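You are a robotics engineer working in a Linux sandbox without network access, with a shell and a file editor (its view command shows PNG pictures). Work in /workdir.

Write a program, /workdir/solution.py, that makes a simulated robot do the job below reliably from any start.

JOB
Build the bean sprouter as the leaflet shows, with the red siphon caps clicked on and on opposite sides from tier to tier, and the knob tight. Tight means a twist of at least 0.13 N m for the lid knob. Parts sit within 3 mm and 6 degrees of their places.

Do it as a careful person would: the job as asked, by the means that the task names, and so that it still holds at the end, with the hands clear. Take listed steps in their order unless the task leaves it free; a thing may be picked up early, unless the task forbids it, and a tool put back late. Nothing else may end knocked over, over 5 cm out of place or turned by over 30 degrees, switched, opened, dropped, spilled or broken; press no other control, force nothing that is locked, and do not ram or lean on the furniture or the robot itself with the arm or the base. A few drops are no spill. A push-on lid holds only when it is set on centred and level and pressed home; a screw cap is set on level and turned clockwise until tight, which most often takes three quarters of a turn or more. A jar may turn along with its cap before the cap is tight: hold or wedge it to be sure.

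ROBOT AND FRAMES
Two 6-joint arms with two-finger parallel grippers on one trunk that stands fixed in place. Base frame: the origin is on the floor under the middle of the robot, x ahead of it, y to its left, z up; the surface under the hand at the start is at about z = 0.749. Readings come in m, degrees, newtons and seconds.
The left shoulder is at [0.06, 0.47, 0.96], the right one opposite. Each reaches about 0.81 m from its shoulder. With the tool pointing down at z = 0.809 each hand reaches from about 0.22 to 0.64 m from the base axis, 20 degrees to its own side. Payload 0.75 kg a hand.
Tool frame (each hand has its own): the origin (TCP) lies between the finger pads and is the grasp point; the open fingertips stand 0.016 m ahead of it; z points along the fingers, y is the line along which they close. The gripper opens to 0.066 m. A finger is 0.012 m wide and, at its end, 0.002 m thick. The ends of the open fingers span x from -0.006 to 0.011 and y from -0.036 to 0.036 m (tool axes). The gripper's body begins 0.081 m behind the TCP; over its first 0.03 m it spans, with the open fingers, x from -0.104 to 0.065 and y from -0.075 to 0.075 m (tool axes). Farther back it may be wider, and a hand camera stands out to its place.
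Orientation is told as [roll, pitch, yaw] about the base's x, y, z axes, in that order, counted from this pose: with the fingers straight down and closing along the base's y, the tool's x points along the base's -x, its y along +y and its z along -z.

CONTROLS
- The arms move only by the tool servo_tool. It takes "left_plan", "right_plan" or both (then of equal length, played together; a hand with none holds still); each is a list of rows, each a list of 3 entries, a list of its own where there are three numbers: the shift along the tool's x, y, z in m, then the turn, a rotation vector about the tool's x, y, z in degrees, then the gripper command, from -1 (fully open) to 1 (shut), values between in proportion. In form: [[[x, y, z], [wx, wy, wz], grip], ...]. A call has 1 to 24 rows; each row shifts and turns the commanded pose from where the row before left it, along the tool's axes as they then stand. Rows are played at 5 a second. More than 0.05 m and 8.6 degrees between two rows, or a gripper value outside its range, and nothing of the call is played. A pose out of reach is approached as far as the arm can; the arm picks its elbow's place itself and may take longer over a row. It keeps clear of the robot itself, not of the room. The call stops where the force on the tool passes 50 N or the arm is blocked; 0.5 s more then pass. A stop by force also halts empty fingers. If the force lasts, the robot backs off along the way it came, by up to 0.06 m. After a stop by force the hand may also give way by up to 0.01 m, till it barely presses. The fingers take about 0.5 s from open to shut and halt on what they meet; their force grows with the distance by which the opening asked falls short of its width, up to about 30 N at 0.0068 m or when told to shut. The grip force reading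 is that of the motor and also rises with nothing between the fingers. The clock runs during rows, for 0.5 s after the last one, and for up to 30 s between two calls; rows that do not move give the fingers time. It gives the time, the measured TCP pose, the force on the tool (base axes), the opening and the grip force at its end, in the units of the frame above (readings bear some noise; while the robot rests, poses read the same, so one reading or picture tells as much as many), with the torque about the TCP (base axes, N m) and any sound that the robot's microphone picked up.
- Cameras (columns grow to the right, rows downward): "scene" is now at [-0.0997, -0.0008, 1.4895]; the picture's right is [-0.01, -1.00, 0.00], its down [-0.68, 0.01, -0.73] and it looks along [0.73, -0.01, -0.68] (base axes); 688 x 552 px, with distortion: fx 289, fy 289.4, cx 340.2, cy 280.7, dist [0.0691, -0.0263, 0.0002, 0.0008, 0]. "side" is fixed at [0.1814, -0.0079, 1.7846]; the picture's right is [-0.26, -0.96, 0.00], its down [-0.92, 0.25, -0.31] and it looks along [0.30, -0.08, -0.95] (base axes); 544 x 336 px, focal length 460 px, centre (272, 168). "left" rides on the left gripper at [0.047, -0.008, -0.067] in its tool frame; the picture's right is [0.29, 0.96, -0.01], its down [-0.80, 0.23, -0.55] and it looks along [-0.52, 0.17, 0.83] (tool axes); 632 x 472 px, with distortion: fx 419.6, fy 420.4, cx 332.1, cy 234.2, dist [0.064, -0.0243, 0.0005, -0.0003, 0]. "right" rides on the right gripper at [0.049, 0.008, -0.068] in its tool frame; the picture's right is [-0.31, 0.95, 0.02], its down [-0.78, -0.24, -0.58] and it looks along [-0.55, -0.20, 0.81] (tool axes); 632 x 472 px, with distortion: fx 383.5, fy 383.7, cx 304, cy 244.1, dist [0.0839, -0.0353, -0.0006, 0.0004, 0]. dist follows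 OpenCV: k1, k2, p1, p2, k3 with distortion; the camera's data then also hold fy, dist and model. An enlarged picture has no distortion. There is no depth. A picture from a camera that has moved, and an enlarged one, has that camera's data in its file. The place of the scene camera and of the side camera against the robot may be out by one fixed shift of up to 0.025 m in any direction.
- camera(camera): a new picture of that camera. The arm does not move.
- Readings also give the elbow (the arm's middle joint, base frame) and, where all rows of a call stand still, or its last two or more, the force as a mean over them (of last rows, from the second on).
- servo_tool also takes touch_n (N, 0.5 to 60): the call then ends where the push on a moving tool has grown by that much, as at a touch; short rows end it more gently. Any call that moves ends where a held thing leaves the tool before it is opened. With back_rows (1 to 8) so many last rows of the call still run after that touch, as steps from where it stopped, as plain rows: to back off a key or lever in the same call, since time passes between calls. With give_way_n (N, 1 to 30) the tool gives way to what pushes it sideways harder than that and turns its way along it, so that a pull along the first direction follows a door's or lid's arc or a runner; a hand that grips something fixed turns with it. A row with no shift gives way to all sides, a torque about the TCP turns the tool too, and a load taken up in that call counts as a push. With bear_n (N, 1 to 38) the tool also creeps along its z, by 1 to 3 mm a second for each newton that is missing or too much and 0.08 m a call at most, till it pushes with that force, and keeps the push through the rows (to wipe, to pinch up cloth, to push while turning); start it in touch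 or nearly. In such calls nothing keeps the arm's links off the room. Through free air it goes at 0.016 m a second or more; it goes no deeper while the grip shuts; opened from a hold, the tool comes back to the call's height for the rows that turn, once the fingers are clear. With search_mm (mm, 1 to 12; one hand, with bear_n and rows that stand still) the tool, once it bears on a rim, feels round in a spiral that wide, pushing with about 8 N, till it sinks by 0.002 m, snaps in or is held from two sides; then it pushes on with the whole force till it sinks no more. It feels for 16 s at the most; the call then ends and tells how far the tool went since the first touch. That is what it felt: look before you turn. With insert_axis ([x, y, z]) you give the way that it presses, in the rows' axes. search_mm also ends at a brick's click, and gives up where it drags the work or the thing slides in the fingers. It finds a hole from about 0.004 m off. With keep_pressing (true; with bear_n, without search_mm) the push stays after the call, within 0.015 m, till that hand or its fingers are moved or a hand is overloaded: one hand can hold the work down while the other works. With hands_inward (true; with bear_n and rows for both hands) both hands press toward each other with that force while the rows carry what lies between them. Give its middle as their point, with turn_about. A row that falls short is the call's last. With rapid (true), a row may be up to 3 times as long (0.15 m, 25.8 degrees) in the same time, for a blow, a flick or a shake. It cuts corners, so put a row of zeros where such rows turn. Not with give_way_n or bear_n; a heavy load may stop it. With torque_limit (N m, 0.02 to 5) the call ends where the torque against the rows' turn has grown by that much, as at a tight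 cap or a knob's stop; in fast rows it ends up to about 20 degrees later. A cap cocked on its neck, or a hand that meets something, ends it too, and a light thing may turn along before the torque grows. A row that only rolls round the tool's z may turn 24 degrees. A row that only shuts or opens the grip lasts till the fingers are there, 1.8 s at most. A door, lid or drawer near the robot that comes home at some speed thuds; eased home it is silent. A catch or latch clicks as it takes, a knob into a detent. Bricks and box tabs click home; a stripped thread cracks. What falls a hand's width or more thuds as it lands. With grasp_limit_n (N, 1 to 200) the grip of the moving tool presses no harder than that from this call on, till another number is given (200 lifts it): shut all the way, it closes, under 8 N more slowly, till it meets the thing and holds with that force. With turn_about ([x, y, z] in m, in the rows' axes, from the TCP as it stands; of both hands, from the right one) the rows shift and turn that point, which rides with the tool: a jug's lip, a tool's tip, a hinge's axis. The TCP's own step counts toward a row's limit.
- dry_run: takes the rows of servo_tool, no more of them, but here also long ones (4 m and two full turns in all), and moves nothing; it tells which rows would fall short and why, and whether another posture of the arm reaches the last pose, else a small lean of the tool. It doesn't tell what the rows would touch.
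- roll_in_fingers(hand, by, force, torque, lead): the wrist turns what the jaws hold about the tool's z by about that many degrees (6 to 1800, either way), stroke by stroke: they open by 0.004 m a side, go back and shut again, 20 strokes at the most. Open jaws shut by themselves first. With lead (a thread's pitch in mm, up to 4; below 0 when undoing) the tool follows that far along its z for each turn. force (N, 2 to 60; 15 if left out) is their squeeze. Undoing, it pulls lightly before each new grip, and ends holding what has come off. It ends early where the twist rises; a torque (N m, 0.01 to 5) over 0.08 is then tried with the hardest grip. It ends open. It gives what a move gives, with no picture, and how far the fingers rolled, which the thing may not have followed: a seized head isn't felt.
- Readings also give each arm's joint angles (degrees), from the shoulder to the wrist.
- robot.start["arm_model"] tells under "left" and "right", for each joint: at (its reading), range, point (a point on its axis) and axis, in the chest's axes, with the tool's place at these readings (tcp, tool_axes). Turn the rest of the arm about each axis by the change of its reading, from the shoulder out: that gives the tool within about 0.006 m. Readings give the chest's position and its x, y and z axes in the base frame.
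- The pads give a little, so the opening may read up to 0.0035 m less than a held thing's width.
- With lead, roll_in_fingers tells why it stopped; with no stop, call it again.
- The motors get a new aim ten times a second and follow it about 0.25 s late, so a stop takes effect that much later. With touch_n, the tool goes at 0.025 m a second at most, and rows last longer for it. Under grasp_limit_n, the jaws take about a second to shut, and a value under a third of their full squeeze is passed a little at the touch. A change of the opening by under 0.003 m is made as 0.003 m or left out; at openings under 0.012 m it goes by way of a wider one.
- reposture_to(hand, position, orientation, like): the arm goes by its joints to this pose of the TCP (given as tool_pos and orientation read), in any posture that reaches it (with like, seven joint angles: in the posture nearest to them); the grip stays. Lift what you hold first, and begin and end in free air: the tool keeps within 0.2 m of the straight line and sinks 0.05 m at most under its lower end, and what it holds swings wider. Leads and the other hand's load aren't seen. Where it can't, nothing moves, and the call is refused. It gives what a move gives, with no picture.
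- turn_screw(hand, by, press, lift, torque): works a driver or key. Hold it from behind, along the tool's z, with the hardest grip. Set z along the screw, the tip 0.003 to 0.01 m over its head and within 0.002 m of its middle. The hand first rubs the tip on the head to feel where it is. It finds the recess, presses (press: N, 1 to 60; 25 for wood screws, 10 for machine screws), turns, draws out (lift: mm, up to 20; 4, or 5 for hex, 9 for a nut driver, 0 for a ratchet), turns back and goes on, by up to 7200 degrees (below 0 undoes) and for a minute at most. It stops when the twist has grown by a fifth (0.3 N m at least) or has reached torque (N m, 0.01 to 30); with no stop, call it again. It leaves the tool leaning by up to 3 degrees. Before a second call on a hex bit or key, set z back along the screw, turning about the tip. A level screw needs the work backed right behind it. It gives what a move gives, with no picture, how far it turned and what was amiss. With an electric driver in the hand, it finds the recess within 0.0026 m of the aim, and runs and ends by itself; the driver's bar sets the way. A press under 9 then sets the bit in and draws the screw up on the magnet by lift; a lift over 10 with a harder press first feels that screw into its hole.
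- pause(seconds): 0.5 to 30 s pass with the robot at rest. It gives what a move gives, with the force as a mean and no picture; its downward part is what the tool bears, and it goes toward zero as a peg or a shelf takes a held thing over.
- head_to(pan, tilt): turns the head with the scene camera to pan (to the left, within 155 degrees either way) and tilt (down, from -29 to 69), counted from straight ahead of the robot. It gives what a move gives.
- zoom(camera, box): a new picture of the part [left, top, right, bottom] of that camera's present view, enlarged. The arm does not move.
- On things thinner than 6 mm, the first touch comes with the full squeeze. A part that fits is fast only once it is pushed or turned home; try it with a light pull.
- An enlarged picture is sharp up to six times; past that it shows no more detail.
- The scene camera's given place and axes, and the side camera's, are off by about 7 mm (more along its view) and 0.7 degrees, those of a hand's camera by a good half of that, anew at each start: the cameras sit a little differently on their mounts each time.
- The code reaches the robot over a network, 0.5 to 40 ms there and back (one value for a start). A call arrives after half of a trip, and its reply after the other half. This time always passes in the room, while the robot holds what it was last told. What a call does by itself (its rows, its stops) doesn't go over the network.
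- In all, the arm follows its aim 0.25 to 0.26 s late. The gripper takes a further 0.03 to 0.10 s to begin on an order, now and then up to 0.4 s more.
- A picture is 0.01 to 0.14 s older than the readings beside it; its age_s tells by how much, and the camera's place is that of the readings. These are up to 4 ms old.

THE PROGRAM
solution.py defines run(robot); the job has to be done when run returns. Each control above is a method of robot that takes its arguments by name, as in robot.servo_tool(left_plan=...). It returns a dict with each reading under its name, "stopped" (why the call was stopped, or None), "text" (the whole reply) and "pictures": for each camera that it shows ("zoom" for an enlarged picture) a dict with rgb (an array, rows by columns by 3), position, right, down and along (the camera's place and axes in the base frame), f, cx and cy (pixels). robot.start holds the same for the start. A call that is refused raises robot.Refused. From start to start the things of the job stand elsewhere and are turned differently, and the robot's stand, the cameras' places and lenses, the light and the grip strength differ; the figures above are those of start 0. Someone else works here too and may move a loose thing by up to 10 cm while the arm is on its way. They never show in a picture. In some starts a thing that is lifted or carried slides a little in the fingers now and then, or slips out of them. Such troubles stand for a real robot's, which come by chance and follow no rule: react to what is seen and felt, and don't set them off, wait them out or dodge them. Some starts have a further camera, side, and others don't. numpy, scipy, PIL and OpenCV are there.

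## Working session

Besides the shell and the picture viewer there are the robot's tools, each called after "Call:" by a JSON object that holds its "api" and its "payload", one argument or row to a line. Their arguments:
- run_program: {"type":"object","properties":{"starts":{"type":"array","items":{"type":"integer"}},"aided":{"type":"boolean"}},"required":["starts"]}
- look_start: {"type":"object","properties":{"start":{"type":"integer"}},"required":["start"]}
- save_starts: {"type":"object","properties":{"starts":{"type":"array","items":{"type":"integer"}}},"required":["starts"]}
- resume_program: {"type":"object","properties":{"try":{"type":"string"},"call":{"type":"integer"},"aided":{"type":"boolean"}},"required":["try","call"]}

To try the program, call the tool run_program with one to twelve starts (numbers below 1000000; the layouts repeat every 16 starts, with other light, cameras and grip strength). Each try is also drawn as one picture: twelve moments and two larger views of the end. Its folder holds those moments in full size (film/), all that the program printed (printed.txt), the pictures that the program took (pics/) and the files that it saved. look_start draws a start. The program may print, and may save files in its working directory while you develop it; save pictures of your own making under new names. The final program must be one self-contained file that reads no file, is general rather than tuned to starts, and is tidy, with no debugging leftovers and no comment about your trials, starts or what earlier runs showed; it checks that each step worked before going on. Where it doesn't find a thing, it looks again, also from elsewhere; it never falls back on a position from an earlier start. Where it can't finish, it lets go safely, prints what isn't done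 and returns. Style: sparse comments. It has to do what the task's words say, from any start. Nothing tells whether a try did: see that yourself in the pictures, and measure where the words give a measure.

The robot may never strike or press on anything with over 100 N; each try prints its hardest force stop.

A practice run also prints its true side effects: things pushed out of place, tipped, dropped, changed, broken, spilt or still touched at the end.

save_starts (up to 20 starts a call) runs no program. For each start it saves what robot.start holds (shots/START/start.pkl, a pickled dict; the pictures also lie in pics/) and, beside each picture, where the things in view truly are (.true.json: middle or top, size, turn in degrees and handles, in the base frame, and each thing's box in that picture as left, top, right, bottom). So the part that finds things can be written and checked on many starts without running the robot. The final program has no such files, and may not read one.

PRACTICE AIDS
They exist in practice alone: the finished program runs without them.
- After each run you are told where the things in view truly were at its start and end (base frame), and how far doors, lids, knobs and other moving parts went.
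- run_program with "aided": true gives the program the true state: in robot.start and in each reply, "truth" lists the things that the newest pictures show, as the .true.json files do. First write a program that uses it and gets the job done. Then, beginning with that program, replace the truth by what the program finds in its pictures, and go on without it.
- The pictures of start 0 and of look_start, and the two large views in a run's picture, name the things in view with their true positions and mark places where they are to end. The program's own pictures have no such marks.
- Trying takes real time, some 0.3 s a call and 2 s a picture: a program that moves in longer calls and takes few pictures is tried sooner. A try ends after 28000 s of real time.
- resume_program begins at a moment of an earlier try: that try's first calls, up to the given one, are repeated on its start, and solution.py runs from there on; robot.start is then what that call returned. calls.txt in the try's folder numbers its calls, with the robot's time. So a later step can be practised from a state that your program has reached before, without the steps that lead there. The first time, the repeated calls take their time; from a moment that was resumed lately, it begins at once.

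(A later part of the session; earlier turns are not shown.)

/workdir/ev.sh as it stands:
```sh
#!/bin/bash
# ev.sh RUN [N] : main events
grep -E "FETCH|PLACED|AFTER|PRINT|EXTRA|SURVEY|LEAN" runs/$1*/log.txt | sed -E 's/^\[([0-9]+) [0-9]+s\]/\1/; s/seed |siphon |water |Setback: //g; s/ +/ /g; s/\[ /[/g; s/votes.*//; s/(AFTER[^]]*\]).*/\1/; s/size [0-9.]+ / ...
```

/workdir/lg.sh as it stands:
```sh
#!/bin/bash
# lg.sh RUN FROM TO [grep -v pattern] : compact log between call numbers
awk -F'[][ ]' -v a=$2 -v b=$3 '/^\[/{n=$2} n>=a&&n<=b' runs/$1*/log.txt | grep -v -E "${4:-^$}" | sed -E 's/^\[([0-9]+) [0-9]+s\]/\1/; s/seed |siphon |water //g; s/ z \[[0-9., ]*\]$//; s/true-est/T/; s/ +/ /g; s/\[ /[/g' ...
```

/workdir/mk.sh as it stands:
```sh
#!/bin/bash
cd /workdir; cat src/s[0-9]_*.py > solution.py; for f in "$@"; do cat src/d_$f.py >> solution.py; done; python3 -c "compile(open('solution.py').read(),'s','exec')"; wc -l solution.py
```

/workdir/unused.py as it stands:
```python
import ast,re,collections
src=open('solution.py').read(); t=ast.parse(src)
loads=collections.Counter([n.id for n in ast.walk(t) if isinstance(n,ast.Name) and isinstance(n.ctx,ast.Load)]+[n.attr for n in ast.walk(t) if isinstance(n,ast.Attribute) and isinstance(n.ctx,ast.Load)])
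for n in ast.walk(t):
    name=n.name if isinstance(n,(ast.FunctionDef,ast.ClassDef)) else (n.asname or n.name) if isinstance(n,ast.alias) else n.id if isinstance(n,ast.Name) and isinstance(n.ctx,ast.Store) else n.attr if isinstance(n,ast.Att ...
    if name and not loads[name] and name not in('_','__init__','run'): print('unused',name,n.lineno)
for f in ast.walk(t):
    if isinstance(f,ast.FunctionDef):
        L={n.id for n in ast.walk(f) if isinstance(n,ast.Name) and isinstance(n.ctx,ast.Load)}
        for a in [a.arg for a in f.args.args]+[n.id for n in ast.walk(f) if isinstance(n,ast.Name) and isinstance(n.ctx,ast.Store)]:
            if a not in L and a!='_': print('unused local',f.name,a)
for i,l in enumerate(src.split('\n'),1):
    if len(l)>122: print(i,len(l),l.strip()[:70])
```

```bash
cd /workdir; for s in 121 122 123 126 129 71; do grep -A14 "INJECT" runs/040_start$s/log.txt | grep -E "INJECT|lid held" | head -4 | cut -c1-120; grep SURVEY runs/040_start$s/log.txt | head -1 | cut -c1-120; done; ./ev.sh 040_start122 | grep -B3 -A4 "does not"; echo; ./ev.sh 040_start129 | grep -B3 -A4 "does not"
```

```text
[586 559s] INJECT lid twist -9
[588 562s]    v588 scene lid held q0.60 s0.52 z6.7 [ 0.16 -1.84  0.18 -3.99  0.09  4.78] true-est [ 2.3 -0.5  1.9] yaw 8
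[588 562s]    v588 scene lid held q0.99 s0.53 z4.5 [ 0.93 -0.22 -0.75 -0.32 -0.02  8.71] true-est [ 2.3 -0.5  1.9] yaw 8
[588 562s]    v588 scene lid held q1.00 s0.53 z3.3 [ 1.27 -0.29 -1.3   0.3   0.25  9.1 ] true-est [ 2.3 -0.5  1.9] yaw 8
[7 8s] SURVEY v7 found 14  missing []
[567 540s] INJECT lid twist 6
[569 544s]    v569 scene lid held q1.00 s0.47 z6.2 [ 0.23 -1.36  0.14  0.01 -0.12 -5.68] true-est [ 0.6 -0.6  1.7] yaw -
[569 544s]    v569 scene lid held q1.00 s0.47 z2.0 [ 0.21 -1.11  0.07  0.51  0.1  -5.97] true-est [ 0.6 -0.6  1.7] yaw -
[570 544s]    v570 left lid held q0.98 s0.68 z0.9 [-0.07  0.29 -0.69 -0.06  0.06 -0.  ] true-est [-0.1 -0.8  0.2] yaw 0.
[7 7s] SURVEY v7 found 14  missing []
[541 524s] INJECT lid twist -9
[543 528s]    v543 scene lid held q0.99 s0.55 z8.8 [ 0.7  -0.11  0.35 -0.19  0.48  8.41] true-est [ 5.  -2.5  0.7] yaw 9
[543 528s]    v543 scene lid held q1.00 s0.55 z2.9 [ 0.69  0.05  0.45 -0.01  0.34  8.95] true-est [ 5.  -2.5  0.7] yaw 9
[544 528s]    v544 right lid held q1.00 s0.45 z0.9 [-0.38  0.01 -0.49 -0.1  -0.1  -0.01] true-est [ 4.5 -2.6 -0.9] yaw 0
[7 7s] SURVEY v7 found 14  missing []
[523 511s] INJECT lid twist -9
[525 516s]    v525 scene lid held q0.67 s0.38 z6.6 [ 0.63 -1.96  0.69 -3.77 -0.15  4.87] true-est [2.2 0.6 0.9] yaw 9.4 
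[525 516s]    v525 scene lid held q0.86 s0.39 z2.8 [-0.15 -0.72 -1.55 -1.25  3.25  7.85] true-est [2.2 0.6 0.9] yaw 9.4 
[526 516s]    v526 left lid held q0.91 s0.62 z5.2 [ 0.59  0.37  0.92  1.11 -2.87  1.07] true-est [1.5 2.  1. ] yaw 1.6 t
[7 7s] SURVEY v7 found 14  missing []
[690 652s] INJECT lid twist 6
[692 656s]    v692 scene lid held q0.96 s0.61 z6.6 [-0.08 -2.48  0.26  0.31 -0.17 -5.84] true-est [-3.3 -4.1 -3.7] yaw -
[692 656s]    v692 scene lid held q0.96 s0.61 z2.5 [-0.14 -2.93 -0.23  0.27 -0.15 -6.04] true-est [-3.3 -4.1 -3.7] yaw -
[693 656s]    v693 right lid held q0.93 s0.52 z1.8 [-0.1   0.92 -1.23 -0.08 -0.01 -0.  ] true-est [-4.9 -4.  -4.5] yaw -
[7 7s] SURVEY v7 found 14  missing []
[521 524s] INJECT lid twist 12
[523 529s]    v523 scene lid held q0.00 s0.58 z0.3 [-0.27 -0.23  0.14  0.04  0.02 -0.05] true-est [ 0.2  4.2 -0.6] yaw -
[523 529s]    v523 scene lid held q1.00 s0.58 z3.9 [ -0.22  -0.82  -0.43   0.38  -0.02 -12.05] true-est [ 0.2  4.2 -0.6]
[524 529s]    v524 right lid held q1.00 s0.49 z0.6 [ 0.02  0.09 -0.32 -0.14  0.06 -0.05] true-est [-0.2  4.3 -0.7] yaw 0
[7 8s] SURVEY v7 found 13  missing ['lid knob']
55 FETCH tray [471.8 332.9 811.3 ] left cost 0.7 [14.4 -51.1 -3.2] lean 0.0 
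88 PLACED tray [0.3 -1.0 1.3 -0.1 -0.3 0.0] slip [-2.6 0.3 1.9 0.2 -2.9 0.1]
96 AFTER tray [0.3 0.1 3.6 2.8 -0.1 0.3]
96 PRINT the tray does not sit in its place
102 SURVEY v102 found 0 [] missing []
102 FETCH tray [286.3 -0.5 830.0] left cost 0.0 [-51.4 3. -3.3] lean 0.0 
132 PLACED tray [0.0 0.5 0.0 0.2 -0.0 -0.0] slip [-0.2 0.2 0.1 -0.3 -0.1 0.1]
137 AFTER tray [0.3 -0.2 0.6 -0.1 -0.1 0.2]

56 FETCH tray [427.0 228.5 811.1] left cost 1.5 [50.2 9.9 -2.6] lean 8.0 
118 PLACED tray [2.0 0.7 3.3 -0.1 -0.1 -0.2] slip [-1.2 0.8 2.2 0.1 0.6 0.1]
126 AFTER tray [-0.7 0.3 4.6 0.3 3.1 -0.9]
126 PRINT the tray does not sit in its place
132 SURVEY v132 found 0 [] missing []
132 FETCH tray [366.2 -74.4 830.7] right cost 0.0 [50.4 -3. -3.0] lean 0.0 
165 PLACED tray [1.2 1.2 -0.1 0.5 -0.2 -0.1] slip [0.3 -0.2 0.8 0.1 -0.3 0.1]
170 AFTER tray [0.1 0.5 0.9 0.0 -0.0 -0.0]
--
403 FETCH tray [419.6 82.0 810.5 ] left cost 3.0 [50.4 11.6 -2.6] lean 16.0 
440 PLACED tray [0.1 1.9 3.5 -0.4 -0.1 0.3] slip [-1.3 0.5 1.2 0.1 -0.8 0.1]
448 AFTER tray [-0.6 -0.4 2.6 -3.4 0.1 -0.9]
448 PRINT the tray does not sit in its place
454 SURVEY v454 found 0 [] missing []
454 FETCH tray [363.4 -74.7 898.2] right cost 0.0 [-50.4 -3. -3.0] lean 0.0 
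483 PLACED tray [0.8 0.9 -0.1 0.0 -0.1 -0.0] slip [0.1 -0.2 -0.3 0.0 -0.0 0.0]
488 AFTER tray [-0.3 0.1 -0.3 0.0 -0.0 0.0]
```

```bash
cd /workdir && W=330 ./lg.sh 040_start129 68 121 | cut -c1-330; echo; W=330 ./lg.sh 040_start129 415 441 | cut -c1-330; echo;  W=330 ./lg.sh 040_start122 68 89 | cut -c1-330; sed -n '/def lower/,/def bear/p' src/s4*.py
```

```text
70 v70 left tray held q0.87 s0.21 z1.2 [0.38 0.06 0.13 -0.51 0.38 -0.38] T [3.2 -4.9 -2.5] yaw -0.6 tilt 0/0.1
70 width 1.5 MEM ['247576', '247576']
73 v73 scene basin q1.00 s0.47 z0.4 [0.29 -0.02 -0.48 -0.01 -0.02 -0.03] T [-2.3 -3.3 -1.2] yaw -0.5 tilt 0/0.0
73 v73 scene tray held q0.97 s0.45 z1.7 [-1.65 -1.4 1.25 0.85 0.18 0.04] T [-1.7 -4.9 -0.8] yaw -0.6 tilt 1/0.3
73 v73 scene basin q1.00 s0.48 z0.6 [0.44 -0.05 -0.56 -0.01 -0.03 -0.01] T [-2.2 -4. -1.1] yaw -0.4 tilt 0/0.0
74 v74 left tray held q1.00 s0.22 z1.7 [0.21 -0.15 -1.25 -0.48 -0.16 -0.06] T [-2.8 -4.3 -2.9] yaw -0.8 tilt 1/0.3
78 lower (-0.1,-1.5,21.5|0.3|2N2) (0.1,-0.7,12.5|0.1|1N2) (-0.1,-0.1,3.2|0.2|2N2) (-0.2,0.5,-0.7|0.1|2N1)
79 v79 scene basin q1.00 s0.38 z0.5 [0.39 0. -0.38 -0. -0.02 0.02] T [-1.9 -4.3 -1.2] yaw -0.5 tilt 0/0.0
79 v79 scene tray held q0.94 s0.47 z0.8 [-0.25 0.23 -0.23 0.08 -0.13 -0.06] T [-3.7 -3.8 -1.6] yaw -1.3 tilt 1/0.1
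79 v79 scene basin q1.00 s0.38 z0.6 [0.39 -0.02 -0.43 -0. -0.02 0.01] T [-2. -4.2 -1.3] yaw -0.5 tilt 0/0.0
80 v80 left tray held q0.90 s0.22 z0.8 [0.11 -0.3 -0.26 -0.25 -0.04 -0.03] T [-3.3 -3.6 -1.5] yaw -1.3 tilt 1/0.1
81 lower (0.1,-0.2,-0.0|0.3|2N3)
84 lower (0.1,-0.2,11.6|0.4|1N2) (-0.0,0.1,10.9|0.2|3N8) (0.6,-0.6,9.8|0.2|11N3)
90 lower (1.1,-1.2,7.6|0.5|1N1) (1.2,-0.5,4.0|0.5|1N2) (1.3,-0.5,-0.5|0.4|2N2)
94 settle (-1.1,1.1,10.6|0.4|-0N8) (-1.5,0.4,10.2|0.4|1N7) (-0.2,-1.4,9.9|0.4|2N2) (0.3,-0.4,9.5|0.2|-0N0)
95 v95 scene basin q0.92 s0.37 z1.2 [0.41 0.47 -0.19 -0. -0.01 0.28] T [-0.8 -3.3 -1.2] yaw -0.4 tilt 0/0.0
95 v95 scene tray held q0.95 s0.45 z1.0 [-0.01 -0.47 -0.07 0.69 -0.1 0.06] T [-4.2 -3.8 -1.3] yaw -1.5 tilt 2/0.2
95 v95 scene basin q0.97 s0.37 z0.8 [0.36 0.04 -0.32 -0. -0.02 0.08] T [-0.9 -4. -1.2] yaw -0.8 tilt 0/0.0
96 v96 left tray held q0.97 s0.22 z1.9 [0.08 -0.56 -0.43 0.69 0.03 -0.13] T [-4.2 -3.9 -1.3] yaw -1.6 tilt 2/0.4
97 lower (-0.3,1.8,-4.1|0.9|-1N12)
101 settle (0.7,1.2,4.0|0.4|-2N11) (1.0,0.8,4.1|0.2|-2N10) (1.0,0.3,4.2|0.3|-2N10) (-0.6,-0.6,4.1|0.5|-3N8)
106 lower (0.4,-0.0,10.0|0.4|-1N2) (0.5,-0.0,10.2|0.3|1N8) (0.5,-0.0,10.1|0.3|4N11) (0.5,-0.2,10.0|0.3|7N2) (0.6,-0.2,10.0|0.2|10N2)
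112 lower (1.5,-2.8,25.2|1.3|0N6) (0.3,-0.5,14.2|0.4|-0N5) (0.0,-0.1,5.8|0.1|2N1) (0.4,0.2,-0.0|0.4|2N1)
113 v113 scene basin q0.97 s0.38 z2.9 [1.65 0.62 -0.38 -0.01 -0.02 0.21] T [0.2 -3.1 -1.1] yaw 0.2 tilt 0/0.0
113 v113 scene tray held q0.98 s0.42 z0.3 [0.04 -0.14 -0.24 0.14 0.03 0.01] T [-4.5 -3.4 -0.2] yaw -1.2 tilt 1/0.1
113 v113 scene basin q0.97 s0.38 z1.4 [0.6 0.04 -0.4 -0.01 -0.02 0.08] T [-0.8 -3.8 -1. ] yaw -0.2 tilt 0/0.0
114 v114 left tray held q0.97 s0.22 z0.9 [0.15 -0.29 -0.13 -0.28 0.04 -0.04] T [-4.4 -3.5 0.1] yaw -1.3 tilt 1/0.1
116 lower (-1.0,-0.7,1.6|0.2|1N1) (-0.3,0.5,-2.4|0.3|0N6)
118 lower (-0.1,0.3,11.2|0.3|1N3) (1.0,-0.5,9.1|0.4|11N5)
118 PLACED tray [2.02 0.76 3.32 -0.18 -0.15 -0.28] slip [-1.25 0.83 2.25 0.15 0.65 0.11]

418 v418 left tray held q0.86 s0.26 z2.2 [0.49 -1.19 -0.46 -0.81 0.16 -0.32] T [-1.3 -5.9 -2.6] yaw -0.9 tilt 0/0.3
418 width 1.5 MEM ['247596', '247596']
420 v420 scene basin q1.00 s0.34 z0.2 [0.11 0.04 -0.05 -0. -0. -0.01] T [-3.8 -4.1 0.1] yaw -0.9 tilt 0/0.1
420 v420 scene tray held q0.76 s0.38 z0.8 [0.46 -0.95 0.37 -0.13 0.04 0.09] T [-3.5 -4.4 -0.1] yaw -1.1 tilt 0/0.3
420 v420 scene tray q0.78 s0.34 z1.3 [-0.35 0.54 -0.02 -0. -0.01 0.05] T [-3.1 -4.4 -1.9] yaw -1.0 tilt 0/0.1
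421 v421 left tray held q0.92 s0.25 z1.8 [0.16 -0.38 -0.5 -0.65 -0.08 -0.17] T [-4.5 -4.7 -0.7] yaw -1.2 tilt 0/0.3
425 lower (0.1,-0.9,17.0|0.4|-2N9) (0.5,-0.9,8.6|0.3|1N2) (0.5,-1.1,1.6|0.5|1N2) (0.8,1.2,-1.6|0.2|-0N6)
426 settle (-0.8,0.5,11.5|0.3|-0N7)
427 v427 scene basin q1.00 s0.34 z0.3 [0.05 -0.07 -0.04 -0. -0. -0.07] T [-3.9 -4.3 -0.1] yaw -1.0 tilt 0/0.1
427 v427 scene tray held q0.95 s0.40 z0.8 [0.23 -0.13 -0.35 0.27 -0.02 0.07] T [-5.8 -4.3 -0.2] yaw -0.9 tilt 1/0.3
427 v427 scene tray q0.65 s0.24 z0.1 [-0.02 -0.01 -0.01 0. -0. 0.02] T [-3.7 -4.8 -1.9] yaw -1.1 tilt 0/0.1
427 v427 scene tray q0.79 s0.26 z0.4 [0.28 0.09 -0.01 0. -0. 0.6 ] T [-3.7 -4.8 -1.9] yaw -1.1 tilt 0/0.1
428 v428 left tray held q0.95 s0.26 z1.5 [0.11 -0.16 -0.29 -0.38 0.08 -0.21] T [-5.9 -4.4 -0.1] yaw -1.0 tilt 1/0.3
431 lower (-0.6,-0.6,2.0|0.4|-1N6) (-1.2,-0.6,0.7|0.3|0N4) (1.3,0.8,-0.0|0.2|2N3)
435 settle (0.5,0.6,7.3|0.3|-1N9) (-0.5,-0.7,7.7|0.2|-2N9) (-0.1,-0.9,6.6|0.2|0N6) (-1.0,0.0,3.0|0.5|0N10)
440 lower (-0.7,0.2,8.9|0.3|-0N11) (-0.5,-0.1,8.8|0.3|2N9) (-0.4,0.1,8.8|0.4|0N2) (-0.4,0.5,8.7|0.6|7N10) (-0.2,1.8,9.2|0.6|9N8)
440 PLACED tray [0.11 1.95 3.58 -0.45 -0.13 0.32] slip [-1.32 0.57 1.2 0.18 -0.88 0.11]

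69 v69 left tray held q0.86 s0.10 z0.9 [-0.13 0.13 -0.9 -0.1 -0.33 0.35] T [-1.9 1.7 1.6] yaw 0.1 tilt 0/0.1
69 width 1.8 MEM ['247896', '202260']
71 v71 scene basin q1.00 s0.39 z0.4 [0.09 -0.07 -0.31 0. -0.02 -0.01] T [1.5 -0.4 1.5] yaw 0.2 tilt 0/0.0
71 v71 scene tray held q0.91 s0.08 z0.2 [-0.03 -0.17 -0.17 0.03 -0.08 -0. ] T [0.6 -0.7 1.5] yaw 0.2 tilt 1/0.6
71 v71 scene basin q1.00 s0.39 z0.5 [0.25 -0.03 -0.36 0. -0.02 0. ] T [1.7 -0.3 1.6] yaw 0.2 tilt 0/0.0
72 v72 left tray held q0.00 s0.09 z0.5 [0.05 -0. -0.34 0.09 -0.06 0.03] T [0.7 -1. 1.6] yaw 0.2 tilt 1/0.6
72 v72 left tray held q0.56 s0.11 z1.6 [2.48 0.27 -0.66 -0.01 -0.61 -0.26] T [0.7 -1. 1.6] yaw 0.2 tilt 1/0.6
72 v72 left tray held q0.89 s0.12 z1.8 [1.46 0.66 -2.99 -0.27 -4.75 -0.33] T [0.7 -1. 1.6] yaw 0.2 tilt 1/0.6
72 v72 left basin q1.00 s0.22 z2.9 [2.98 -0.38 -0.63 -0.06 -0.4 -0.11] T [1.8 -0.4 1.6] yaw 0.2 tilt 0/0.0
75 lower (-0.4,0.5,17.4|0.4|1N2) (-0.3,-0.9,8.0|0.2|0N1) (-0.4,-0.9,0.1|0.2|1N2)
76 v76 scene basin q1.00 s0.31 z0.2 [0.07 -0.1 -0.08 0. -0. 0.06] T [1.7 -0.2 1.7] yaw 0.3 tilt 0/0.0
76 v76 scene basin q1.00 s0.31 z0.2 [0.08 -0.03 -0.08 0. -0. 0.01] T [1.7 -0.2 1.7] yaw 0.2 tilt 0/0.0
77 v77 left tray held q0.78 s0.12 z1.4 [-1. 0.39 -2.15 0.24 -3.5 -0.36] T [3.1 1.7 2.8] yaw 0.3 tilt 2/0.2
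77 v77 left basin q0.83 s0.18 z2.0 [-1.05 0.15 0.29 0.01 0.06 0.06] T [1.7 -0.2 1.7] yaw 0.2 tilt 0/0.0
79 lower (0.6,-0.1,0.5|0.5|0N8) (1.3,0.4,-0.1|0.3|-0N6)
83 settle (1.4,-0.1,8.3|0.2|-1N1) (0.9,-0.1,7.7|0.1|-2N5) (-0.8,0.7,5.2|0.2|-3N5) (-0.8,0.7,5.2|0.2|-2N4)
88 lower (-0.4,0.0,9.1|0.3|-1N1) (-0.4,-0.2,9.1|0.3|1N4) (-0.3,-0.1,7.1|0.2|1N8) (0.2,-0.4,7.1|0.3|4N6) (0.4,-1.1,7.0|0.4|9N1)
88 PLACED tray [0.39 -1.04 1.34 -0.17 -0.38 0.08] slip [-2.61 0.3 1.95 0.25 -2.98 0.12]
    def lower(self, T, step, force, steer_to=0.0):
        """Sinks to T, or until it pushes with that force. Returns the height that is left."""
        stalls, before = 0, np.inf
        for _ in range(70):
            height = self.pose()[2, 3] - T[2, 3]
            stalls = stalls + 1 if before - height < 0.25 * min(step, height) else 0
            if stalls == 0:
                self.relaxed = self.aim - self.q
            if height < 0.5 or self.force[2] - self.idle > force or 3 * stalls > force + 12:
                break
            here, below = self.solve(shift(z=[height, height - np.clip(height, 1, step)]) @ T)[0]
            if stalls > 1:
                self.play([self.aim + self.give(-3 * UP)])
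            else:
                self.follow([self.q + below - here + 0.7 * (here - self.q) * (height > steer_to)], 40)
            before = height
        return height

    def bear(self, force, roll=0.0):
```

```bash
cd /workdir && ./mk.sh && python3 unused.py; grep -n -E "truth|pickle|INJECT|_wrap|open\(" solution.py; awk 'length>125' solution.py | wc -l; cp solution.py solution_041_clean.py; rm -rf src_041; cp -r src src_041; diff solution_039_clean.py solution.py; free -m
```

```text
1450 solution.py
unused local trace self
unused local in_view self
unused local spout_votes self
unused local stand self
unused local looks_right self
0
202c202
<     """An undistorted, colour-balanced picture; `clear` marks the pixels that nothing hides."""
---
>     """An undistorted picture, colour-balanced so that glare stays white; `clear` marks what nothing hides."""
218c218
<         self.rgb = cv2.GaussianBlur(np.float32(rgb), (0, 0), 0.8) * gain
---
>         self.rgb = cv2.GaussianBlur(np.float32(np.minimum(rgb * gain, 255 * np.min(gain))), (0, 0), 0.8)
441a442,445
>     def slips(self):
>         """How far it may slip in the fingers, a little or much. The lid is held by its round boss."""
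>         return np.outer([1, 1.8], [1.5, 0.2, 2.2, 0.6 * DEG, 3 * DEG, (3 if self.kind is LID else 0.6) * DEG])
> 
668d671
< SLIPS = np.outer([1, 1.8], [1.5, 0.2, 2.2, 0.6 * DEG, 3 * DEG, 0.6 * DEG])
1108,1109c1111,1112
<                 self.belief.reset(arm.held.block, SLIPS[0])
<                 world.see(world.hand_view(arm), arm.held, 0.05, 0.5, SLIPS)
---
>                 self.belief.reset(arm.held.block, arm.held.slips()[0])
>                 world.see(world.hand_view(arm), arm.held, 0.05, 0.5, arm.held.slips())
1157c1160
<         world.see(world.hand_view(arm), thing, 0.05, 0.5, SLIPS)
---
>         world.see(world.hand_view(arm), thing, 0.05, 0.5, thing.slips())
1164,1165c1167,1168
<         thing.loosen(0.3 * SLIPS[0])
<         seen = [(world.see(view, thing, 0.05, 0.45, SLIPS if view.arm or thing.kind.big else ()),
---
>         thing.loosen(0.3 * thing.slips()[0])
>         seen = [(world.see(view, thing, 0.05, 0.45, thing.slips() if view.arm or thing.kind.big else ()),
               total        used        free      shared  buff/cache   available
Mem:            3983         410        3322          13         506        3573
Swap:              0           0           0
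```

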